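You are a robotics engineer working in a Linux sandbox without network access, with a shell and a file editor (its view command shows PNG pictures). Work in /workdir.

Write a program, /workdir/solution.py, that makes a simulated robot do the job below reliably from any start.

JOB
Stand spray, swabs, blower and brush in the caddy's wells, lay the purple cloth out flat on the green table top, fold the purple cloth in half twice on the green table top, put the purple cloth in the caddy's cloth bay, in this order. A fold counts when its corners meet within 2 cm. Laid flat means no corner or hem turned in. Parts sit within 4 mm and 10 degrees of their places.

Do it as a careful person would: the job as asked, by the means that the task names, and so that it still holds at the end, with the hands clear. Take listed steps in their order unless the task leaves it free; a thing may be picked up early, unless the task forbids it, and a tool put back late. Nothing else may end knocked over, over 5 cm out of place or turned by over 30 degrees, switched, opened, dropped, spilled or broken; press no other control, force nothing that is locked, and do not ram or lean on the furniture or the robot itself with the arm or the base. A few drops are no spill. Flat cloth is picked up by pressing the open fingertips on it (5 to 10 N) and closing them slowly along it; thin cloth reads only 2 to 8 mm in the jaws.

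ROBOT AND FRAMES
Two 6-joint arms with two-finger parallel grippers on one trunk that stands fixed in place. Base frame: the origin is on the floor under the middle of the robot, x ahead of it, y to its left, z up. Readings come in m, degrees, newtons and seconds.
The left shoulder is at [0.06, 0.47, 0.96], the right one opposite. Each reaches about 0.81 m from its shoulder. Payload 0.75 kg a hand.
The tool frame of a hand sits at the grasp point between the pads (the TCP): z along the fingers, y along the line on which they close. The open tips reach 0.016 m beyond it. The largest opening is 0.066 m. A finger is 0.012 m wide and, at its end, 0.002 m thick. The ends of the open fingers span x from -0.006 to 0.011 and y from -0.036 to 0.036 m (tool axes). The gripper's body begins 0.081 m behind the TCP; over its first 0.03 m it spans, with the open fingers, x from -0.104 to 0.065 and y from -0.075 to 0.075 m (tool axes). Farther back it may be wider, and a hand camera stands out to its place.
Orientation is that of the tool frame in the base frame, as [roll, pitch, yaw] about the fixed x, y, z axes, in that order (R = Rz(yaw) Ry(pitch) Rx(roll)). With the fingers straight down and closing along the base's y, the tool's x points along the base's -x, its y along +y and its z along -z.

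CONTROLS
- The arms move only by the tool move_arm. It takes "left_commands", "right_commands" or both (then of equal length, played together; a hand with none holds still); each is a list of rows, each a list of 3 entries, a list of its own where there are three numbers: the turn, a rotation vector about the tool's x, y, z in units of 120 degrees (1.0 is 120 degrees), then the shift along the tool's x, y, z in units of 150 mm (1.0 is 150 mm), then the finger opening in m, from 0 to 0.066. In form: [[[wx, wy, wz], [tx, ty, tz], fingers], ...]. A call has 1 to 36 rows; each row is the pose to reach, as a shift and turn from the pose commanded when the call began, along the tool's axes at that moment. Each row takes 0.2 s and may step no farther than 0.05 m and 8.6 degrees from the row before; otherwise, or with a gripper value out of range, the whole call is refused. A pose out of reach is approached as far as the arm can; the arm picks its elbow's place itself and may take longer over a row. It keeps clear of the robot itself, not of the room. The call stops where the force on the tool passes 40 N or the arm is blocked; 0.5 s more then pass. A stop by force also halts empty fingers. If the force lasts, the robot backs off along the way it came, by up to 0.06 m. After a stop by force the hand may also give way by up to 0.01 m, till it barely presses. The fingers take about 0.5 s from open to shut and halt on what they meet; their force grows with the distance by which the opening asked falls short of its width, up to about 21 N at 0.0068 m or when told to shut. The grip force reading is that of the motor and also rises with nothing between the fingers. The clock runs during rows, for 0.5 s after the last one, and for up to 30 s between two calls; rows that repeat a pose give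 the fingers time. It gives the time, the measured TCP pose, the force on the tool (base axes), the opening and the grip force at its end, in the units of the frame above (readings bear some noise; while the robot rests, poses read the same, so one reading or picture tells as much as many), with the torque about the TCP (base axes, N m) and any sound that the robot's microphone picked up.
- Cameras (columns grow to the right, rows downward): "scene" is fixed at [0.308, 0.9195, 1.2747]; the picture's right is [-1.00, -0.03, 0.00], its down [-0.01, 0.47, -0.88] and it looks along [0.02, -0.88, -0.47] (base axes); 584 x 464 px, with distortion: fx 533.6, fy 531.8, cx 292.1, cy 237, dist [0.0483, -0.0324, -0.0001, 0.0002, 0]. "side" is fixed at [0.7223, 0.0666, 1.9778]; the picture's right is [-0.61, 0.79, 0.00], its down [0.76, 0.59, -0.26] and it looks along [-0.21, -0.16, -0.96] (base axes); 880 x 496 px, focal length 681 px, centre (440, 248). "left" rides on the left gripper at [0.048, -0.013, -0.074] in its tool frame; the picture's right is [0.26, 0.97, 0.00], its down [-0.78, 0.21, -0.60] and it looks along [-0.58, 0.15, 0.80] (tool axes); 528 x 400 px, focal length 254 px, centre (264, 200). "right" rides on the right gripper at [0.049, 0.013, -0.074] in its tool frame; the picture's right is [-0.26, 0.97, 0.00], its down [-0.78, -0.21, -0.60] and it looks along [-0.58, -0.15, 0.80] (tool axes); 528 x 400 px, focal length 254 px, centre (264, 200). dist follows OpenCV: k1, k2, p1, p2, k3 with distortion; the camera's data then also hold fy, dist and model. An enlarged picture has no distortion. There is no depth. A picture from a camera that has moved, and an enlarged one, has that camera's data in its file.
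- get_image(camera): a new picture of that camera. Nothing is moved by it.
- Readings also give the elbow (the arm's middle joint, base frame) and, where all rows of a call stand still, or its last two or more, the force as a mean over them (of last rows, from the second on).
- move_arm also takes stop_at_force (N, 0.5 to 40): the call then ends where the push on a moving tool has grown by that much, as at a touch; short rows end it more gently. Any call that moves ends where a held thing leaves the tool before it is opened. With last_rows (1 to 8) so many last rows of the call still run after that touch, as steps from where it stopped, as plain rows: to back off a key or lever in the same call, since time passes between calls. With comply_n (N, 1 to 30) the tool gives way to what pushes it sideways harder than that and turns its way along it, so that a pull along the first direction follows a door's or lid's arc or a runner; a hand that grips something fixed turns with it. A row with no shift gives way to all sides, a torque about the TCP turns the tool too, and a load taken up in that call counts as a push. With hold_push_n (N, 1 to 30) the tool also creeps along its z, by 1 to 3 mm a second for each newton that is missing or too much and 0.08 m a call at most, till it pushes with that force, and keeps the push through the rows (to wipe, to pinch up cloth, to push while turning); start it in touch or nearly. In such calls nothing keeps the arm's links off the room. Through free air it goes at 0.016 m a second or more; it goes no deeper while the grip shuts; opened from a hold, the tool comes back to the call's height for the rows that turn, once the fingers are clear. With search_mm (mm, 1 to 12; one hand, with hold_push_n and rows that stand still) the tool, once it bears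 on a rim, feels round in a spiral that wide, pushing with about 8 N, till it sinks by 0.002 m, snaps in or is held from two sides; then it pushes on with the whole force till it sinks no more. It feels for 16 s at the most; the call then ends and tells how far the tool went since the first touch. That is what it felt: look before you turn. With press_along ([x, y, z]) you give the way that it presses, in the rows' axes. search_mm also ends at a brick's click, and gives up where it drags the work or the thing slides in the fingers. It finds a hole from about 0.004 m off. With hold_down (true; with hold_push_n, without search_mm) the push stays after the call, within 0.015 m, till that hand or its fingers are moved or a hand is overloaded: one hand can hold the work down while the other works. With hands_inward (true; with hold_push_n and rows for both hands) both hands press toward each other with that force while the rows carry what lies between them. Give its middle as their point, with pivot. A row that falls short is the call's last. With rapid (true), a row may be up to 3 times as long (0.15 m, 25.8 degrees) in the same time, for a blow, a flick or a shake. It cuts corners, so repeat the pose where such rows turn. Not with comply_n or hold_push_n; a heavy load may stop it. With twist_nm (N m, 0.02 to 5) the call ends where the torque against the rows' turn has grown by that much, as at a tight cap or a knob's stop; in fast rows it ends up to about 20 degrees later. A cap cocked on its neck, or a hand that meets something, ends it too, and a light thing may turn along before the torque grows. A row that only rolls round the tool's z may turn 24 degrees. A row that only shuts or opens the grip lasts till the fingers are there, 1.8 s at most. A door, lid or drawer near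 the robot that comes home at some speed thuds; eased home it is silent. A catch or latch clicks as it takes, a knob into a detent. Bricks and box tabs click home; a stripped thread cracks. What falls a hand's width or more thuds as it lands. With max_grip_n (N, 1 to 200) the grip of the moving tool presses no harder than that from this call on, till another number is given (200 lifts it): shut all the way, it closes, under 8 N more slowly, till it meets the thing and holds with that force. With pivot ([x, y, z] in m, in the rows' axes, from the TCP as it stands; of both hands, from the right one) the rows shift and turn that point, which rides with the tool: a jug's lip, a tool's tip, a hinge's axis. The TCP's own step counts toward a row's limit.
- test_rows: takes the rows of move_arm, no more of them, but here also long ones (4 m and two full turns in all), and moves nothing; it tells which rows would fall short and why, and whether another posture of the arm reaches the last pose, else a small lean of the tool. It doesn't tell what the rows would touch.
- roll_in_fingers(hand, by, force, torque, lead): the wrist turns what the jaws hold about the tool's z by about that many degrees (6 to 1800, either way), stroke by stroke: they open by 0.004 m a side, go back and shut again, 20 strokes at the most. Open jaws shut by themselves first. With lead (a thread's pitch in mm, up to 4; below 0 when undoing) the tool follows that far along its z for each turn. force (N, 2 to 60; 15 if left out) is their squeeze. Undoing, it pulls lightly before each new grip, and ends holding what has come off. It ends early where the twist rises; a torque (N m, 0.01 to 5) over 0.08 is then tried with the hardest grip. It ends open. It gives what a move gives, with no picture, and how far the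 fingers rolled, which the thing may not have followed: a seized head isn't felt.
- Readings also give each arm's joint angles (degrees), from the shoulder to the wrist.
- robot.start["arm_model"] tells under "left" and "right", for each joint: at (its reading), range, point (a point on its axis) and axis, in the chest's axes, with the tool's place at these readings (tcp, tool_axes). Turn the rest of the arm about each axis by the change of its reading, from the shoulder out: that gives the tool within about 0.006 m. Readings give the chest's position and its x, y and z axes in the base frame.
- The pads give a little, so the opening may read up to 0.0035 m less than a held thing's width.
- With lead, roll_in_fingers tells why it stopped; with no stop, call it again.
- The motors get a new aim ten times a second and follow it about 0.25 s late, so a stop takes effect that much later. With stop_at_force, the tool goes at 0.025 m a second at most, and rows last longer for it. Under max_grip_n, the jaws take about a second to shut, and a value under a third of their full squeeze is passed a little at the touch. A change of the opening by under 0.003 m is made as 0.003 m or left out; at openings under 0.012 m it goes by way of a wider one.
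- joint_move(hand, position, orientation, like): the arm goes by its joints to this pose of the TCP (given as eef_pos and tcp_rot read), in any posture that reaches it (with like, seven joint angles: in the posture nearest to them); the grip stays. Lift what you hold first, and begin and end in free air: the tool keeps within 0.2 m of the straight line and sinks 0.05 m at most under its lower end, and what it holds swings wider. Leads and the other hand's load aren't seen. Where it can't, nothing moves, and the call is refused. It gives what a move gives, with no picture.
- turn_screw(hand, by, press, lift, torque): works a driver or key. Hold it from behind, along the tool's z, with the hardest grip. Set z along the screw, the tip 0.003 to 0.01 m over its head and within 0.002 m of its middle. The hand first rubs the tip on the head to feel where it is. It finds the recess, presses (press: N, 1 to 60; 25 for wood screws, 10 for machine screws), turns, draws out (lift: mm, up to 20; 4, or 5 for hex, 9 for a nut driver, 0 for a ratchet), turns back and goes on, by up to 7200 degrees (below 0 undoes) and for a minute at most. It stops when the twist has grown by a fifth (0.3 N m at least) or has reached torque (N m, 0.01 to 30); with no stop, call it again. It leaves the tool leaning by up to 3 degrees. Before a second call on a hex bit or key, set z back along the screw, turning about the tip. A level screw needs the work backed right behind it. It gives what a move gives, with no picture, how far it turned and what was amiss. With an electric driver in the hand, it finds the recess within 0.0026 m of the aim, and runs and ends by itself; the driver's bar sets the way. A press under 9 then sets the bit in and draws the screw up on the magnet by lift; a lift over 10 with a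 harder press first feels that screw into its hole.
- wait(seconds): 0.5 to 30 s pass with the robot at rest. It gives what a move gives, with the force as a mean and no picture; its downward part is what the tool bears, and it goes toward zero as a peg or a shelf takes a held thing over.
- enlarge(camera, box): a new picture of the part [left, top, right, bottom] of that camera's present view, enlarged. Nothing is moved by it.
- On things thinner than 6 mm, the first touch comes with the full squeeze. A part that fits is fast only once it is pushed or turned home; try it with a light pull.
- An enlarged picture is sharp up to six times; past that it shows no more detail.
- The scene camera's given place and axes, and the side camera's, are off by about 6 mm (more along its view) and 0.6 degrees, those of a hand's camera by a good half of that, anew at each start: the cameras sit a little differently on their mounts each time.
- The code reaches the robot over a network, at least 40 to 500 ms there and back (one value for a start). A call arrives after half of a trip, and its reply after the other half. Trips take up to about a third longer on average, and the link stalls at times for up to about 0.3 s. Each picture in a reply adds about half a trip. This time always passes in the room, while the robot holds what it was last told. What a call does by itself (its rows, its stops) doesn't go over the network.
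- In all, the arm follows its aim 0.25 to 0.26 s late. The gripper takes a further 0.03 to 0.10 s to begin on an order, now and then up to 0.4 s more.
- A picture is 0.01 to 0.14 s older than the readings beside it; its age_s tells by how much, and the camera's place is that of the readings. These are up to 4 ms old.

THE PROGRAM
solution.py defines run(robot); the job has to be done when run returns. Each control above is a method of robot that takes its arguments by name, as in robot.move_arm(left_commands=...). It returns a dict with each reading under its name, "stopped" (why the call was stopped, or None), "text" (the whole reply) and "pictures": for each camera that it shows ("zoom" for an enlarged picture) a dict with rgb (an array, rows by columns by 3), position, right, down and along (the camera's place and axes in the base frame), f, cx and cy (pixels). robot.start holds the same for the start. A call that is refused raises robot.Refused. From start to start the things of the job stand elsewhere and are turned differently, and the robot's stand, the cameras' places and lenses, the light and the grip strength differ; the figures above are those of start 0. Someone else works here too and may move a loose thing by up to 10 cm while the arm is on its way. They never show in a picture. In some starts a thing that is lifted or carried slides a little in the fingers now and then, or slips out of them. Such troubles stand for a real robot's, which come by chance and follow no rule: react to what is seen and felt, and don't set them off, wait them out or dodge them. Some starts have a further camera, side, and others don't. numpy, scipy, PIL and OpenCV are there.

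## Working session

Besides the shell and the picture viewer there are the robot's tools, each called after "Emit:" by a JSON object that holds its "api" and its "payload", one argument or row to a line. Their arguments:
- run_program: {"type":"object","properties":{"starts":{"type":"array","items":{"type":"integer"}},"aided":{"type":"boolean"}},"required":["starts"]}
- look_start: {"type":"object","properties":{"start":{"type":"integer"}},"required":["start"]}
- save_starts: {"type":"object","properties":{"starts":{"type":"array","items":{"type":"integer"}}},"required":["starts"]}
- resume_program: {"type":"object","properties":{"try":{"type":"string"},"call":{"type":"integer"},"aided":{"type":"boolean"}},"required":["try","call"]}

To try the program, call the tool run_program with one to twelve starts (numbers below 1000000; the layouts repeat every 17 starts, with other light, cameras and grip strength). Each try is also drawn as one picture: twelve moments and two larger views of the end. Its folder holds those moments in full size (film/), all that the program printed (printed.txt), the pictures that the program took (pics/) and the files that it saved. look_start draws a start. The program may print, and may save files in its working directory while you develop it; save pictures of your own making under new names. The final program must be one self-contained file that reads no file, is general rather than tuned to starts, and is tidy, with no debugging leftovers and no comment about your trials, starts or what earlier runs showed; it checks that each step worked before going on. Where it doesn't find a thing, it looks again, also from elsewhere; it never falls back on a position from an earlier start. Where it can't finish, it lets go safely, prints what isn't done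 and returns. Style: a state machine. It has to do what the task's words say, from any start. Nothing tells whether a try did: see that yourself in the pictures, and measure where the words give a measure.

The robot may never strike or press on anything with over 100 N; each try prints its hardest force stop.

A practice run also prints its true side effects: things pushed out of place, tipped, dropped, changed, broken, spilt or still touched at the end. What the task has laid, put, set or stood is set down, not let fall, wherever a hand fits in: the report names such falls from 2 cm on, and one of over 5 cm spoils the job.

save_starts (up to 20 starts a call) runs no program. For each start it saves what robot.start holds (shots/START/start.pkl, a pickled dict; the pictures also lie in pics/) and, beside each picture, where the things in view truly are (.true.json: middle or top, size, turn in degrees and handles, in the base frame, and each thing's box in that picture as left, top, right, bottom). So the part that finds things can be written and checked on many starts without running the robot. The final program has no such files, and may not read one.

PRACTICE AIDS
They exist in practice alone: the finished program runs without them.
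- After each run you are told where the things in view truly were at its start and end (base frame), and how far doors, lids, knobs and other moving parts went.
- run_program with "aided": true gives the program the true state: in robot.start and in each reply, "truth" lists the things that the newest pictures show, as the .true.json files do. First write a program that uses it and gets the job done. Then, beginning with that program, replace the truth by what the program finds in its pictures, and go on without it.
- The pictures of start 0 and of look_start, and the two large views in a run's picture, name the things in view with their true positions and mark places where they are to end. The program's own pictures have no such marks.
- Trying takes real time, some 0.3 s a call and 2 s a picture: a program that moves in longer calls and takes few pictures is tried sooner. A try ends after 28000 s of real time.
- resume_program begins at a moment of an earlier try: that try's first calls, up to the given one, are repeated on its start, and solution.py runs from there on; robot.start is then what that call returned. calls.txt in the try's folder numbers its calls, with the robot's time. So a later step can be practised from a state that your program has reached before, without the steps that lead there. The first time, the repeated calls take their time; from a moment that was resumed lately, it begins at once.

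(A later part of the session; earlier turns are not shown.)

View /workdir/dev/m.png

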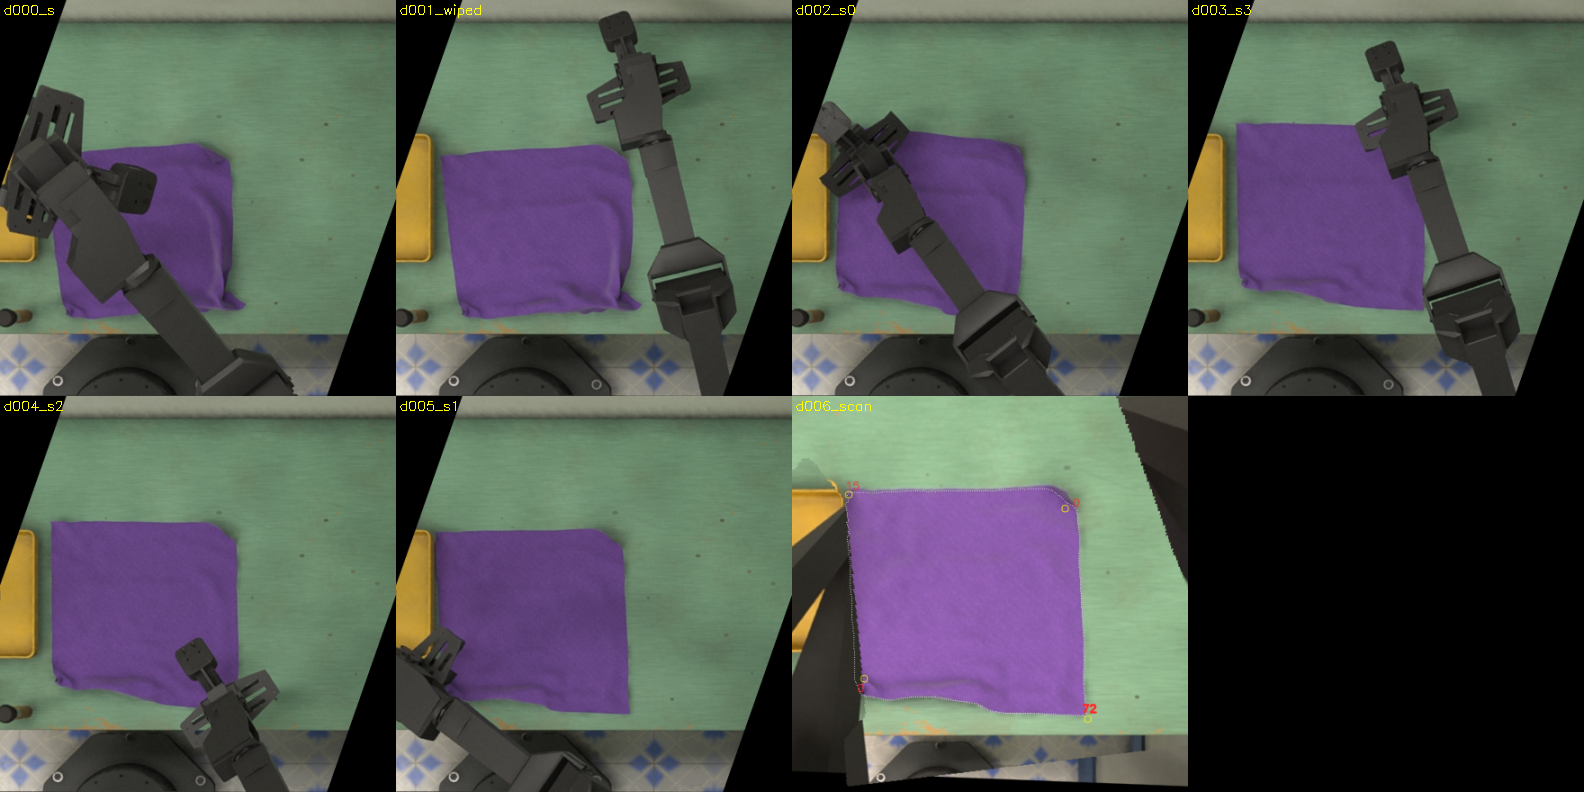

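```bash
cd /workdir; ls; ls src exp dev runs; wc -l src/*.py exp/*.py
```

```text
build.py
dev
exp
pics
runs
shots
solution.py
src
start0
dev:
arm0.py
cad0.py
cal.pkl
explib.py
fing.py
fing2.py
fit0.py
fit1.py
fit2.py
lib.py
m.png
m2.png
m_scene.png
m_side.png
mont.py
prof.py
show.sh
truth.py

exp:
common.py
e1.py
e10.py
e11.py
e12.py
e13.py
e2.py
e3.py
e4.py
e5.py
e5lib.py
e6.py
e7.py
e8.py
e9.py
two.py

runs:
003_start0
004_start14
004_start3
004_start6
005_start7
005_start8
006_start7
006_start8
007_start3
008_start3
009_start3
010_start3
011_start3
012_start3
013_start3
014_start3
015_start3
016_start3
017_start3
018_start3
019_start3
020_start3
021_start3
022_start3

src:
a_core.py
b_caddy.py
c_survey.py
dev.py
e_clothsight.py
  395 src/a_core.py
  205 src/b_caddy.py
  139 src/c_survey.py
   78 src/dev.py
  114 src/e_clothsight.py
   57 exp/common.py
    5 exp/e1.py
    4 exp/e10.py
   15 exp/e11.py
   13 exp/e12.py
   10 exp/e13.py
   14 exp/e2.py
   11 exp/e3.py
   17 exp/e4.py
    8 exp/e5.py
   12 exp/e5lib.py
    9 exp/e6.py
   16 exp/e7.py
   16 exp/e8.py
    9 exp/e9.py
   69 exp/two.py
 1216 total
```

```bash
cd /workdir; cat src/a_core.py
```

```text
import copy

import cv2
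import numpy as np
from scipy import ndimage
from scipy.optimize import least_squares
from scipy.spatial.transform import Rotation

UP = np.array([0.0, 0.0, 1.0])
FINGERS_DOWN = np.diag([-1.0, 1.0, -1.0])
OPEN = 0.066
TIP = np.array([0.003, 0.0, 0.016])     # midway between the fingertips, tool frame
HANDS = ("left", "right")


class Trouble(Exception):
    """A step did not work."""


# ------------------------------------------------------------------ geometry

def unit(v):
    v = np.asarray(v, float)
    return v / max(np.linalg.norm(v), 1e-12)


def norm(v):
    return float(np.linalg.norm(v))


def at(xy, z):
    return np.array([xy[0], xy[1], z], float)


def heading(v):
    return float(np.degrees(np.arctan2(v[1], v[0])))


def direction(degrees):
    return np.array([np.cos(np.radians(degrees)), np.sin(np.radians(degrees))])


def wrap(degrees, period=360.0):
    return (degrees + period / 2) % period - period / 2


def turn(rotvec):
    return cv2.Rodrigues(np.asarray(rotvec, float).reshape(3))[0]


def rotvec_of(matrix):
    return Rotation.from_matrix(matrix).as_rotvec()


def spin(degrees):
    return turn(UP * np.radians(degrees))


def hand_axes(yaw, lean=0.0, toward=None):
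    """Fingers down, the camera facing `yaw`; then the fingers lean by `lean` toward a heading."""
    way = direction(yaw if toward is None else toward)
    return turn(np.radians(lean) * np.array([way[1], -way[0], 0.0])) @ spin(yaw) @ FINGERS_DOWN


def lean_and_yaw(axes):
    """Splits a hand's orientation into its lean (a level rotation vector) and its yaw."""
    swing = np.cross(-UP, axes[:, 2])
    swing = unit(swing) * np.arccos(np.clip(-axes[2, 2], -1, 1))
    return swing, heading((turn(-swing) @ axes @ FINGERS_DOWN)[:, 0])


class Pose:
    def __init__(self, p, R):
        self.p, self.R = np.array(p, float), np.array(R, float)

    def __matmul__(self, other):
        return Pose(self.p + self.R @ other.p, self.R @ other.R)

    def inverse(self):
        return Pose(-self.R.T @ self.p, self.R.T)

    def point(self, local):
        return self.p + np.asarray(local) @ self.R.T

    def local(self, point):
        return (np.asarray(point) - self.p) @ self.R

    def shifted(self, by):
        return Pose(self.p + by, self.R)

    @property
    def tip(self):
        return self.point(TIP)


def tip_pose(tip, axes):
    return Pose(np.asarray(tip) - axes @ TIP, axes)


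class View:
    """A picture with the pose of the camera that took it."""

    def __init__(self, picture):
        self.rgb = np.asarray(picture["rgb"])
        u, _, v = np.linalg.svd(np.array([picture[k] for k in ("right", "down", "along")], float).T)
        self.pose = Pose(picture["position"], u @ v)
        self.f = float(picture["f"])
        self.centre = np.array([picture["cx"], picture["cy"]]) - 0.5
        self.hidden = np.zeros(self.rgb.shape[:2], bool)

    def placed(self, pose):
        other = copy.copy(self)
        other.pose = pose
        return other

    def nudged(self, x):
        return self.placed(Pose(self.pose.p + x[:3], turn(x[3:6]) @ self.pose.R))

    def project(self, points):
        d = self.pose.local(points)
        return self.centre + self.f * d[..., :2] / np.maximum(d[..., 2:], 1e-3)

    def rays(self, pixels):
        d = (np.asarray(pixels, float) - self.centre) / self.f
        return np.concatenate([d, np.ones(d.shape[:-1] + (1,))], -1) @ self.pose.R.T

    def on_plane(self, pixels, z):
        d = self.rays(pixels)
        return self.pose.p + d * (z - self.pose.p[2]) / np.minimum(d[..., 2:], -1e-3)

    def sample(self, image, points, outside=0.0):
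        q = np.clip(self.project(points), -1e4, 1e4).astype(np.float32)
        return cv2.remap(np.asarray(image, np.float32), q[..., 0], q[..., 1], cv2.INTER_LINEAR,
                         borderValue=outside)


def shares(rgb, blur=0.8):
    """The red, green and blue share of every pixel, and its brightness."""
    f = cv2.GaussianBlur(rgb.astype(np.float32), (0, 0), blur)
    total = f.sum(2) + 9
    return (f[..., 0] + 3) / total, (f[..., 1] + 3) / total, (f[..., 2] + 3) / total, f.max(2)


def is_green(rgb):
    r, g, b, _ = shares(rgb)
    return (g - r > 0.035) & (g - b > 0.015)


def is_yellow(rgb):
    r, g, b, _ = shares(rgb)
    return (r - b > 0.16) & (g > 0.6 * r) & (r > g) & (g - b > 0.1)


def is_purple(rgb):
    r, g, b, _ = shares(rgb, 0.6)
    return (b - g > 0.07) & (r - g > 0.025)


def find_edges(view, feature, points, tangents, inward, reach):
    """Looks across a model outline for the place where `feature` rises toward `inward`.

    Returns which points were found, the pixels found and the outline's normals in the picture.
    """
    q = view.project(points)
    t = view.project(points + 1e-4 * tangents) - q
    t /= np.maximum(np.linalg.norm(t, axis=1, keepdims=True), 1e-9)
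    n = np.c_[-t[:, 1], t[:, 0]]
    n *= np.sign(((view.project(points + 1e-4 * inward) - q) * n).sum(1))[:, None]
    s = np.arange(-reach - 2, reach + 2.01, 0.5)
    line = q[:, None] + s[None, :, None] * n[:, None]

    def read(image, where, outside):
        where = np.clip(where, -1e4, 1e4).astype(np.float32)
        return cv2.remap(image, where[..., 0], where[..., 1], cv2.INTER_LINEAR, borderValue=outside)

    profile = sum(read(feature, line + k * t[:, None], 0) for k in (-1, 0, 1)) / 3
    blocked = read(view.hidden.astype(np.float32), line, 1).max(1) > 0
    slope = 2 * ndimage.gaussian_filter1d(profile, 1.4, axis=1, order=1)[:, 3:-3]
    k, i = np.arange(len(q)), np.clip(slope.argmax(1), 1, slope.shape[1] - 2)
    a, b, c = slope[k, i - 1], slope[k, i], slope[k, i + 1]
    offset = s[3:-3][i] + 0.5 * np.clip(0.5 * (a - c) / np.minimum(a - 2 * b + c, -1e-6), -1, 1)
    return ~blocked & (b > 4) & (b >= a) & (b >= c), q + offset[:, None] * n, n


# ------------------------------------------------------------------ the arms

class Arm:
    """Kinematics of one arm, with the errors of its joints and of its camera's mount."""

    LENGTH, HAND = 0.601, 0.2
    # one sigma of: six joint offsets, the give of four joints under weight, camera shift and turn
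    SPREAD = np.r_[[0.025] * 6, 0.003, 0.005, 0.012, 0.012, [0.004] * 3, [0.006] * 3]

    def __init__(self, name, start):
        model = start["arm_model"][name]
        self.name = name
        self.moving = [i for i, (low, high) in enumerate(model["range"]) if high > low]
        chest = Pose(start["chest position"], np.eye(3))
        self.axes = np.array([unit(model["axis"][i]) for i in self.moving])
        self.points = chest.point([model["point"][i] for i in self.moving])
        self.rest = np.radians(model["at"])[self.moving]
        self.limits = np.radians(model["range"])[self.moving]
        u, _, v = np.linalg.svd(np.array(model["tool_axes"]).T)
        self.tool = Pose(chest.point(model["tcp"]), u @ v)
        self.shoulder = self.points[1]
        self.errors = np.zeros(len(self.SPREAD))
        self.note(start)
        self.aim = self.read
        self.opening = OPEN
        self.mount = self.read.inverse() @ View(start["pictures"][name]).pose

    def note(self, reply):
        self.q = np.radians(reply[self.name + "_joint angles"])[self.moving]
        self.read = Pose(reply[self.name + "_eef_pos"],
                         Rotation.from_euler("xyz", reply[self.name + "_tcp_rot"], degrees=True).as_matrix())
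        self.width = reply[self.name + "_gripper_width"]
        self.squeeze = reply[self.name + "_finger_force"]
        self.force = np.array(reply[self.name + "_ft_force"])

    def chain(self, q):
        """The joints' axes and points and the tool's pose at these angles."""
        R, t, axes, points = np.eye(3), np.zeros(3), [], []
        for axis, point, angle in zip(self.axes, self.points, q - self.rest):
            axes.append(R @ axis)
            points.append(R @ point + t)
            step = turn(axis * angle)
            t, R = t + R @ (point - step @ point), R @ step
        return np.array(axes), np.array(points), Pose(t, R) @ self.tool

    def weight_torques(self, q):
        axes, points, tool = self.chain(q)
        masses = [(0.8, (points[1] + points[2]) / 2, 1), (0.7, (points[2] + points[4]) / 2, 2),
                  (0.8, tool.point([0, 0, -0.12]), 4)]
        return np.array([sum(-9.81 * m * ((c[1] - p[1]) * a[0] - (c[0] - p[0]) * a[1])
                             for m, c, last in masses if j <= last)
                         for j, (a, p) in enumerate(zip(axes, points)) if 1 <= j <= 4])

    def joint_errors(self, q, errors):
        return errors[:6] + np.r_[0, errors[6:10] * self.weight_torques(q), 0]

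    def correction(self, q, errors=None):
        """The motion that takes the tool from where it is read to where it is."""
        errors = self.errors if errors is None else errors
        return self.chain(q + self.joint_errors(q, errors))[2] @ self.chain(q)[2].inverse()

    def camera(self, q, read_camera, errors=None):
        errors = self.errors if errors is None else errors
        return self.correction(q, errors) @ read_camera @ Pose(errors[10:13], turn(errors[13:16]))

    @property
    def pose(self):
        return self.correction(self.q) @ self.read

    def bearing(self, point):
        return heading(np.asarray(point)[:2] - self.shoulder[:2])

    def solve(self, pose, seed=None):
        """The joint readings at which the tool truly has this pose, or None."""
        if seed is None:
            q = self.rest.copy()
            q[0] += np.radians(wrap(self.bearing(pose.p) - self.bearing(self.tool.p))) * self.axes[0, 2]
            yaw = wrap(lean_and_yaw(pose.R)[1] - self.bearing(pose.p))
            q[5] = np.radians(yaw) * np.sign(self.axes[5, 2])
        else:
            q = seed + self.joint_errors(seed, self.errors)
        for _ in range(40):
            axes, points, tool = self.chain(q)
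            miss = np.r_[pose.p - tool.p, 0.2 * rotvec_of(pose.R @ tool.R.T)]
            if norm(miss) < 2e-5:
                return q - self.joint_errors(q, self.errors)
            jacobian = np.c_[np.cross(axes, tool.p - points), 0.2 * axes].T
            step = np.linalg.solve(jacobian.T @ jacobian + 2e-5 * np.eye(6), jacobian.T @ miss)
            q = q + step * min(1.0, 0.4 / norm(step))
        return None

    def reaches(self, pose, margin=3.0):
        if norm(pose.point([0, 0, -self.HAND]) - self.shoulder) > self.LENGTH:
            return False
        q = self.solve(pose)
        slack = np.radians(margin)
        return q is not None and bool(np.all((q > self.limits[:, 0] + slack) & (q < self.limits[:, 1] - slack)))

    def between(self, a, b, share):
        """The pose part of the way from a to b; the wrist never turns through its stops."""
        (lean_a, yaw_a), (lean_b, yaw_b) = lean_and_yaw(a.R), lean_and_yaw(b.R)
        yaw_a = self.bearing(a.p) + wrap(yaw_a - self.bearing(a.p))
        yaw_b = self.bearing(b.p) + wrap(yaw_b - self.bearing(b.p))
        R = turn(lean_a + share * (lean_b - lean_a)) @ spin(yaw_a + share * (yaw_b - yaw_a)) @ FINGERS_DOWN
        return self.drawn_in(tip_pose(a.tip + share * (b.tip - a.tip), R))

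    def drawn_in(self, pose):
        """The pose, or the nearest one at the same height that the arm is long enough for."""
        wrist = pose.point([0, 0, -self.HAND]) - self.shoulder
        spare = np.sqrt(max(self.LENGTH ** 2 - wrist[2] ** 2, 0.01)) - norm(wrist[:2])
        return pose.shifted(at(min(spare, 0) * unit(wrist[:2]), 0))

    def steps_needed(self, a, b, step):
        marks = [self.between(a, b, s).R for s in np.linspace(0, 1, 5)]
        angle = 4 * max(np.degrees(norm(rotvec_of(m.T @ n))) for m, n in zip(marks, marks[1:]))
        return int(np.ceil(max(norm(b.p - a.p) / step, angle / 7.5, 1e-6)))


class Rig:
    """Moves the hands and takes pictures, in true coordinates."""

    def __init__(self, robot):
        self.robot, self.start = robot, robot.start
        self.arms = {name: Arm(name, robot.start) for name in HANDS}
        self.reply = robot.start

    def note(self, reply):
        self.reply = reply
        for arm in self.arms.values():
            arm.note(reply)
        return reply

    def send(self, rows, **options):
        """One call. rows: for each hand a list of (pose as read, finger opening)."""
        commands = {}
        for name, line in rows.items():
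            aim = self.arms[name].aim
            commands[name + "_commands"] = [
                [(np.degrees(rotvec_of(aim.R.T @ pose.R)) / 120).tolist(), (aim.local(pose.p) / 0.15).tolist(),
                 float(np.clip(opening, 0, OPEN))] for pose, opening in line]
        try:
            reply = self.note(self.robot.move_arm(**commands, **options))
        except self.robot.Refused as refusal:
            raise Trouble(f"a move was refused ({refusal})")
        for name, line in rows.items():
            arm = self.arms[name]
            arm.aim, arm.opening = line[-1]
            if reply["stopped"]:
                arm.aim = arm.read
        return reply

    def follow(self, paths, step=0.04, openings=None, rest=0, **options):
        """Takes the hands through their waypoints together. Returns why it stopped, if it did."""
        here = {name: self.aimed(name) for name in paths}
        rows = {name: [] for name in paths}
        seeds = {name: self.arms[name].q for name in paths}
        for leg in zip(*paths.values()):
            goals = dict(zip(paths, leg))
            count = max(self.arms[n].steps_needed(here[n], goals[n], step) for n in paths)
            for name in paths:
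                arm = self.arms[name]
                for i in range(1, count + 1):
                    seeds[name] = arm.solve(arm.between(here[name], goals[name], i / count), seeds[name])
                    if seeds[name] is None:
                        raise Trouble(f"the {name} hand's way leads out of its reach")
                    rows[name].append((arm.chain(seeds[name])[2], (openings or {}).get(name, arm.opening)))
            here = goals
        for line in rows.values():
            line += [line[-1]] * rest
        total = len(next(iter(rows.values())))
        for first in range(0, total, 36):
            reply = self.send({name: line[first:first + 36] for name, line in rows.items()}, **options)
            if reply["stopped"]:
                return reply["stopped"]
        return None

    def aimed(self, name):
        arm = self.arms[name]
        return arm.correction(arm.q) @ arm.aim

    def go(self, name, *poses, opening=None, **options):
        return self.follow({name: poses}, openings=None if opening is None else {name: opening}, **options)

    def settle(self, name, pose, within=0.002, tries=3):
        """Corrects the hand until it rests at the pose."""
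        arm = self.arms[name]
        for _ in range(tries):
            if norm(arm.pose.tip - pose.tip) < within and norm(rotvec_of(arm.pose.R.T @ pose.R)) < 0.012:
                break
            arm.aim = arm.read
            self.go(name, pose)

    def set_fingers(self, openings, rows=1, **options):
        """Moves only the fingers, evenly over so many rows."""
        lines = {}
        for name, opening in openings.items():
            arm = self.arms[name]
            lines[name] = [(arm.aim, w) for w in np.linspace(arm.opening, opening, rows + 1)[1:]]
        return self.send(lines, **options)

    def look(self, camera, box=None):
        if box is None:
            view = View(self.robot.get_image(camera=camera)["pictures"][camera])
        else:
            view = View(self.robot.enlarge(camera=camera, box=[int(v) for v in box])["pictures"]["zoom"])
        if camera in self.arms:
            arm = self.arms[camera]
            view.arm, view.q, view.read, view.width = arm, arm.q, view.pose, arm.width
            view.pose = arm.camera(arm.q, view.read)
            view.hand = view.pose @ (arm.mount @ Pose(arm.errors[10:13], turn(arm.errors[13:16]))).inverse()
        return view
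```

```bash
cd /workdir; cat src/b_caddy.py src/c_survey.py
```

```text
# ------------------------------------------------------------------ the caddy and the table

TABLE_Z = 0.74
FINGER_CORNERS = np.array([[0.008, -0.0333, 0.016], [0.008, 0.0333, 0.016]])


def rounded_outline(half_x, half_y, radius, step=0.006):
    """Points and outward normals of a rectangle with round corners."""
    points, normals = [], []
    for k, corner in enumerate([(1, 1), (-1, 1), (-1, -1), (1, -1)]):
        for angle in (15, 45, 75):
            normals.append(direction(90 * k + angle))
            points.append(np.multiply(corner, [half_x - radius, half_y - radius]) + radius * normals[-1])
    for side in (-1, 1):
        for y in np.arange(radius + 0.002 - half_y, half_y - radius, step):
            points.append([side * half_x, y])
            normals.append([side, 0])
        for x in np.arange(radius + 0.002 - half_x, half_x - radius, step):
            points.append([x, side * half_y])
            normals.append([0, side])
    return np.array(points), np.array(normals, float)


def top_view(views, masks, xs, ys, z):
    """The mean of the views' masks on a level grid, and how many views see each cell."""
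    grid = np.stack(np.broadcast_arrays(xs[None], ys[:, None], z), -1)
    total = seen = 0
    for view, mask in zip(views, masks):
        total = total + view.sample(mask * ~view.hidden, grid)
        seen = seen + view.sample(~view.hidden, grid)
    return total / np.maximum(seen, 0.5), seen


class Caddy:
    """The yellow tray. Its frame lies on the table under its middle, y toward the wells."""

    HALF = (0.105, 0.17)
    RIM_Z, INSERT_Z, FLOOR_Z = 0.026, 0.022, 0.004
    WALL, DIVIDER_Y, FILLET = 0.0042, 0.0425, 0.009
    WELL_Y = 0.1345
    WELLS = {"spray": (0.0759, 0.0181), "swabs": (0.0269, 0.0232),
             "blower": (-0.0289, 0.015), "brush": (-0.0788, 0.012)}
    BAY, BAY_HALF = (0.0, -0.064), 0.101

    def __init__(self, x, y, yaw):
        self.place = np.array([x, y, yaw])
        self.pose = Pose([x, y, TABLE_Z], turn(UP * yaw))

    def well(self, name, z=INSERT_Z):
        return self.pose.point([self.WELLS[name][0], self.WELL_Y, z])

    @classmethod
    def search(cls, views):
        """Finds the caddy roughly, anywhere before the robot."""
        cell = 0.005
        xs, ys = np.arange(-0.05, 1.1, cell), np.arange(-0.9, 0.9, cell)
        yellow = top_view(views, [is_yellow(v.rgb) for v in views], xs, ys, TABLE_Z + 0.02)[0]
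        green = top_view(views, [is_green(v.rgb) for v in views], xs, ys, TABLE_Z + 0.02)[0]
        span = np.arange(-45, 46) * cell
        a, b = np.meshgrid(span, span)
        best = (0.0, None)
        for yaw in np.radians(np.arange(0, 360, 4)):
            u, v = a * np.cos(yaw) + b * np.sin(yaw), b * np.cos(yaw) - a * np.sin(yaw)
            inside = (abs(u) < cls.HALF[0]) & (abs(v) < cls.HALF[1])
            around = (abs(u) < cls.HALF[0] + 0.03) & (abs(v) < cls.HALF[1] + 0.03)
            dark = (abs(u) < cls.HALF[0] - cls.WALL) & (v > cls.DIVIDER_Y) & (v < cls.HALF[1] - cls.WALL)
            score = (cv2.matchTemplate(yellow, np.float32(2 * (inside & ~dark) - 1 * around), cv2.TM_CCORR)
                     + cv2.matchTemplate(green, np.float32(1 * around - 2 * inside), cv2.TM_CCORR))
            j, i = np.unravel_index(score.argmax(), score.shape)
            if score[j, i] > best[0]:
                best = (score[j, i], (xs[i + 45], ys[j + 45], np.radians(wrap(np.degrees(yaw)))))
        return cls(*best[1]) if best[0] * cell ** 2 > 0.018 else None

    def outline(self, eye, wells):
        """Its edges as seen from `eye`, in its own frame: points, ways to the yellow side, weights."""
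        eye = self.pose.local(eye)
        p, n = rounded_outline(*self.HALF, 0.012)
        out = ((eye[:2] - p) * n).sum(1)
        foot, slant = out > 0, np.hypot(out, eye[2])
        inset = np.where(foot, self.FILLET * (1 - eye[2] / slant), 0)
        parts = [(np.c_[p - n * inset[:, None], np.where(foot, self.FILLET * (1 - out / slant), self.RIM_Z)],
                  -n, np.where(foot, 0.3, 1.0))]
        p, n = rounded_outline(self.HALF[0] - self.WALL, self.HALF[1] - self.WALL, 0.008)
        x = np.arange(-0.09, 0.091, 0.006)
        beyond = p[:, 1] > self.DIVIDER_Y + 0.005
        p, n = np.r_[p[beyond], np.c_[x, 0 * x + self.DIVIDER_Y]], np.r_[n[beyond], np.c_[0 * x, 0 * x - 1]]
        wall_seen = ((eye[:2] - p) * n).sum(1) < 0
        parts.append((np.c_[p, np.where(wall_seen, self.INSERT_Z, self.RIM_Z)], n, np.full(len(p), 0.7)))
        n = direction(np.arange(0, 360, 18)).T
        for name in wells:
            x, radius = self.WELLS[name]
            parts.append((np.c_[[x, self.WELL_Y] + radius * n, np.full(len(n), self.INSERT_Z)], -n, np.ones(len(n))))
        return [np.concatenate(part) for part in zip(*parts)]

    def sighting(self, view, reach, wells):
        """Finds the caddy's edges in a view. Returns a function of a view and a caddy: their misses."""
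        f = view.rgb.astype(np.float32)
        feature = f[..., 0] - f[..., 2]
        if reach > 2:
            feature = 400 * np.clip(feature / (f.sum(2) + 5), -0.02, 0.26)
        local, way, weight = self.outline(view.pose.p, wells)
        way = np.c_[way, 0 * weight] @ self.pose.R.T
        found, pixels, normals = find_edges(view, feature, self.pose.point(local), np.cross(UP, way), way, reach)
        local, weight, pixels, normals = local[found], weight[found], pixels[found], normals[found]
        return lambda v, caddy: weight * ((v.project(caddy.pose.point(local)) - pixels) * normals).sum(1)

    def align(self, view, wells, rough=True):
        """Moves the view's camera until the caddy's edges fit. Returns the view and the misses, or None."""
        view, x = view.nudged(self.rough_fit(view)) if rough else view, np.zeros(6)
        stages = [(14, 0.004), (9, 0.006), (5, 0.01), (3, 0.02), (1.5, 0.02)]
        for reach, slack in stages if rough else stages[1:]:
            misses = self.sighting(view.nudged(x), reach, wells)
            if len(misses(view, self)) < 50:
                return None
            x = least_squares(lambda y: np.r_[misses(view.nudged(y), self), y[:3] / slack], x, loss="soft_l1",
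                              f_scale=reach / 7, x_scale=0.01, max_nfev=25).x
        return (view.nudged(x), misses) if np.median(abs(misses(view.nudged(x), self))) < 0.4 else None

    def rough_fit(self, view):
        """The shift and turn of the camera that bring the caddy's colours onto the caddy."""
        cell = 0.004
        u, v = np.meshgrid(np.arange(-58, 59) * cell, np.arange(-74, 75) * cell)
        grid = np.stack([u, v, 0 * u + 0.02], -1)
        u, v = u[24:-24, 24:-24], v[24:-24, 24:-24]
        inside = (abs(u) < self.HALF[0]) & (abs(v) < self.HALF[1])
        dark = (abs(u) < self.HALF[0] - self.WALL) & (v > self.DIVIDER_Y) & (v < self.HALF[1] - self.WALL)
        colours = ((is_yellow(view.rgb), inside & ~dark), (is_green(view.rgb), ~inside))
        middle, best = self.pose.point([0, 0, 0.02]), (-np.inf, None)
        for yaw in range(-12, 13, 3):
            eye = view.placed(Pose(middle + spin(yaw) @ (view.pose.p - middle), spin(yaw) @ view.pose.R))
            score = sum(cv2.matchTemplate(eye.sample(mask, self.pose.point(grid)), np.float32(2 * pattern - 1),
                                          cv2.TM_CCORR) for mask, pattern in colours)
            j, i = np.unravel_index(score.argmax(), score.shape)
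            if score[j, i] > best[0]:
                seen = self.pose.point([(i - 24) * cell, (j - 24) * cell, 0.02])
                swing = turn(np.cross(unit(seen - eye.pose.p), unit(middle - eye.pose.p)))
                best = (score[j, i], np.r_[eye.pose.p - view.pose.p, rotvec_of(swing @ spin(yaw))])
        return best[1]


def finger_pixels(views):
    """Where the open fingers show: what stays dark in pictures taken from many places."""
    brightest = np.percentile([cv2.GaussianBlur(v.rgb.max(2), (0, 0), 0.7) for v in views], 85, axis=0)
    dark = cv2.morphologyEx(np.uint8(brightest < 0.5 * np.median(brightest[:100])), cv2.MORPH_OPEN, np.ones((2, 2)))
    labels, count = ndimage.label(dark)
    sizes = ndimage.sum(dark, labels, np.arange(count + 1))
    return sizes[labels] > 2000


def finger_corners(arm, view, fingers):
    """The pixels of the two fingertips' nearer corners."""
    rows, columns = np.nonzero(fingers)
    pixels, corners = np.c_[columns, rows], []
    for corner in FINGER_CORNERS:
        nominal = view.placed(arm.mount).project(corner)
        near = pixels[np.linalg.norm(pixels - nominal, axis=1) < 45]
        inward = -np.sign(corner[1]) * (1.0 if corner[1] * arm.mount.p[1] > 0 else 0.5)
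        corners.append(near[np.argmax(near @ [inward, -1])] if len(near) else nominal)
    return np.array(corners, float)


def calibrate(arms, caddy, sightings, corners):
    """Fits both arms' errors and the caddy's place to all sightings of the caddy and of the fingertips."""
    size = len(Arm.SPREAD)
    ends = {name: slice(3 + size * i, 3 + size * (i + 1)) for i, name in enumerate(arms)}

    def misses(x):
        tray, parts = Caddy(*(caddy.place + 0.01 * x[:3])), [x[3:], 0.05 * x[:3]]
        for view, miss in sightings:
            errors = x[ends[view.arm.name]] * Arm.SPREAD
            e = miss(view.placed(view.arm.camera(view.q, view.read, errors)), tray)
            parts.append(0.8 * e / (1 + (e / 0.6) ** 2) ** 0.25)
        for name, (view, pixels) in corners.items():
            errors = x[ends[name]] * Arm.SPREAD
            mounted = view.placed(arms[name].mount @ Pose(errors[10:13], turn(errors[13:16])))
            parts.append((mounted.project(FINGER_CORNERS) - pixels).ravel() / 1.5)
        return np.concatenate(parts)

    x = np.concatenate([np.zeros(3)] + [arm.errors / Arm.SPREAD for arm in arms.values()])
    x = least_squares(misses, x, method="lm", max_nfev=25 * len(x)).x
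    for name, arm in arms.items():
        arm.errors = x[ends[name]] * Arm.SPREAD
    return Caddy(*(caddy.place + 0.01 * x[:3]))


class Table:
    """The green top as a box in x and y; walls may stand at its edges."""

    def __init__(self, views, caddy):
        cell = 0.004
        xs, ys = np.arange(0.0, 1.2, cell), np.arange(-1.0, 0.8, cell)
        green = top_view(views, [is_green(v.rgb) for v in views], xs, ys, TABLE_Z)[0] > 0.45
        labels, count = ndimage.label(ndimage.binary_opening(green, iterations=2))
        if not count:
            raise Trouble("the green table top was not found")
        green = labels == np.bincount(labels[labels > 0]).argmax()
        columns = np.nonzero(green.sum(0) > 0.3 * green.sum(0).max())[0]
        rows = np.nonzero(green.sum(1) > 0.3 * green.sum(1).max())[0]
        self.low = np.array([xs[columns[0]], ys[rows[0]]])
        self.high = np.array([xs[columns[-1]], ys[rows[-1]]])

    def inset(self, points):
        """How far inside the edges the points lie."""
        xy = np.asarray(points)[..., :2]
        return np.minimum(xy - self.low, self.high - xy).min(-1)
# ------------------------------------------------------------------ getting to know the place

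# points on the outside of a gripper, tool frame
HAND_BODY = np.array([[x, y, z] for x, y, z in
                      [(0.065, 0.0, -0.075), (0.03, 0.075, -0.081), (0.03, -0.075, -0.081), (-0.04, 0.075, -0.081),
                       (-0.04, -0.075, -0.081), (-0.104, 0.03, -0.081), (-0.104, -0.03, -0.081),
                       (-0.14, 0.03, -0.14), (-0.14, -0.03, -0.14), (-0.11, 0.0, -0.2)]])


class Site:
    """What is known of the place, and the free moves within it."""

    SAFE_Z = TABLE_Z + 0.19

    def __init__(self, rig):
        self.rig, self.arms = rig, rig.arms
        self.caddy = self.table = None
        self.plain = {hand: View(rig.start["pictures"][hand]) for hand in HANDS}
        self.fingers = {}
        self.views = []

    def look(self, hand, around=None):
        """A picture from the hand, enlarged to the given points if there are any."""
        arm = self.arms[hand]
        box = None
        if around is not None:
            pixels = self.plain[hand].placed(arm.camera(arm.q, arm.read @ arm.mount)).project(around)
            size = np.array(self.plain[hand].rgb.shape[1::-1])
            half = np.clip((np.ptp(pixels, axis=0) / size).max(), 0.2, 1.0) * size / 2
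            middle = np.clip((pixels.min(0) + pixels.max(0)) / 2, half, size - half)
            box = np.r_[middle - half, middle + half]
        view = self.rig.look(hand, box)
        if hand in self.fingers and view.width > OPEN - 0.003:
            scale = view.f / self.plain[hand].f
            shift = view.centre - scale * self.plain[hand].centre
            view.hidden = cv2.warpAffine(np.uint8(self.fingers[hand]), np.c_[scale * np.eye(2), shift],
                                         view.rgb.shape[1::-1], flags=cv2.INTER_NEAREST) > 0
        return view

    def clear_of_walls(self, pose, gap=0.015):
        body = pose.point(HAND_BODY)
        if self.table is None:
            return body[:, 0].max() < self.caddy.pose.p[0] + 0.22
        return body[:, 0].max() < self.table.high[0] - gap and body[:, 1].min() > self.table.low[1] + gap

    def allows(self, hand, *poses):
        return all(self.clear_of_walls(p) and self.arms[hand].reaches(p) for p in poses)

    def travel(self, hand, pose, opening=None, height=SAFE_Z, step=0.045):
        """Goes to the pose, by way of a safe height."""
        arm, here = self.arms[hand], self.rig.aimed(hand)
        way = []
        if norm(here.tip[:2] - pose.tip[:2]) > 0.03:
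            for end in (here, pose):
                if end.tip[2] < height - 0.01:
                    way.append(arm.drawn_in(end.shifted(UP * (height - end.tip[2]))))
        stopped = self.rig.go(hand, *way, pose, opening=opening, step=step)
        if stopped:
            raise Trouble(f"the {hand} hand was stopped on its way ({stopped})")

    def park(self, hand):
        side = np.sign(self.arms[hand].shoulder[1])
        self.travel(hand, tip_pose([0.33, 0.44 * side, TABLE_Z + 0.3], hand_axes(0)), opening=OPEN)

    def viewpoint(self, hand, target, yaw, lean, distance):
        """A pose from which the hand's camera shows the target beyond the fingertips."""
        axes = hand_axes(yaw, lean)
        line = unit([-0.3, 0.0, 1.0])
        return Pose(target - axes @ (self.arms[hand].mount.p + distance * line), axes)

    def survey(self):
        """Finds caddy and table, and learns from the caddy how far off the arms' readings are."""
        self.caddy = self.find_caddy()
        sightings, corners = [], {}
        for hand, other in (("left", "right"), ("right", "left")):
            self.park(other)
            views = []
            for pose in self.caddy_viewpoints(hand):
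                self.travel(hand, pose)
                views.append(self.look(hand))
            fingers = finger_pixels(views)
            self.fingers[hand] = ndimage.binary_dilation(fingers, iterations=3)
            corners[hand] = (views[0], finger_corners(self.arms[hand], views[0], fingers))
            for view in views:
                view.hidden = self.fingers[hand]
            if hand == "left":
                self.caddy = Caddy.search(views) or self.caddy
            fits = [fit for fit in (self.caddy.align(v, Caddy.WELLS) for v in views) if fit]
            if len(fits) < 4:
                raise Trouble(f"the {hand} camera did not see the caddy well")
            sightings += fits
            self.views += views
        self.caddy = calibrate(self.arms, self.caddy, sightings, corners)
        self.refresh_views()
        fits = [fit for fit in (self.caddy.align(v, Caddy.WELLS, rough=False) for v in self.views) if fit]
        self.caddy = calibrate(self.arms, self.caddy, fits, corners)
        self.refresh_views()
        DEV.show("calib", len(sightings), len(fits), self.caddy.place, [a.errors / Arm.SPREAD for a in self.arms.values()], [c[1] for c in corners.values()])  # DEV
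        DEV.show("calib miss", np.array([np.median(abs(m(v.placed(v.arm.camera(v.q, v.read)), self.caddy))) for v, m in fits]))  # DEV
        for tip, yaw in (([0.3, -0.25, 0.36], 10), ([0.3, -0.38, 0.36], -40)):
            self.travel("right", tip_pose(np.add(tip, UP * TABLE_Z), hand_axes(yaw)))
            self.views.append(self.look("right"))
        self.table = Table(self.views, self.caddy)
        [DEV.view("survey", v) for v in self.views]  # DEV
        DEV.show("table", self.table.low, self.table.high)  # DEV

    def refresh_views(self):
        for view in self.views:
            view.pose = view.arm.camera(view.q, view.read)

    def find_caddy(self):
        caddy = Caddy.search(list(self.plain.values()))
        if caddy is None:
            for hand in HANDS:
                self.park(hand)
            height, width = self.rig.start["pictures"]["scene"]["rgb"].shape[:2]
            caddy = Caddy.search([self.rig.look("scene", (0, 0, width, height))])
        if caddy is None:
            raise Trouble("the caddy was not found")
        return caddy

    def caddy_viewpoints(self, hand):
        """Poses from which the hand sees the caddy, as different from each other as they can be."""
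        arm, poses = self.arms[hand], []
        target = self.caddy.pose.p
        for swing in range(-80, 81, 20):
            for lean in (-15, 0, 15, 30, 45):
                for distance in (0.29, 0.35, 0.42, 0.5):
                    pose = self.viewpoint(hand, target, arm.bearing(target) + swing, lean, distance)
                    if (pose.tip[2] > self.SAFE_Z - 0.02 and pose.p[0] > 0.27 and abs(pose.p[1]) < 0.4
                            and pose.p[1] * np.sign(arm.shoulder[1]) > -0.12 and self.allows(hand, pose)):
                        poses.append(pose)
        if len(poses) < 5:
            raise Trouble(f"the {hand} hand cannot get a view of the caddy")
        angles = np.array([arm.solve(pose) for pose in poses]) * [2, 2, 2, 1.5, 1.5, 0.7]
        chosen = [int(np.argmax(np.linalg.norm(angles - angles.mean(0), axis=1)))]
        while len(chosen) < min(8, len(poses)):
            chosen.append(int(np.linalg.norm(angles[:, None] - angles[chosen], axis=2).min(1).argmax()))
        return [poses[i] for i in sorted(chosen)]
```

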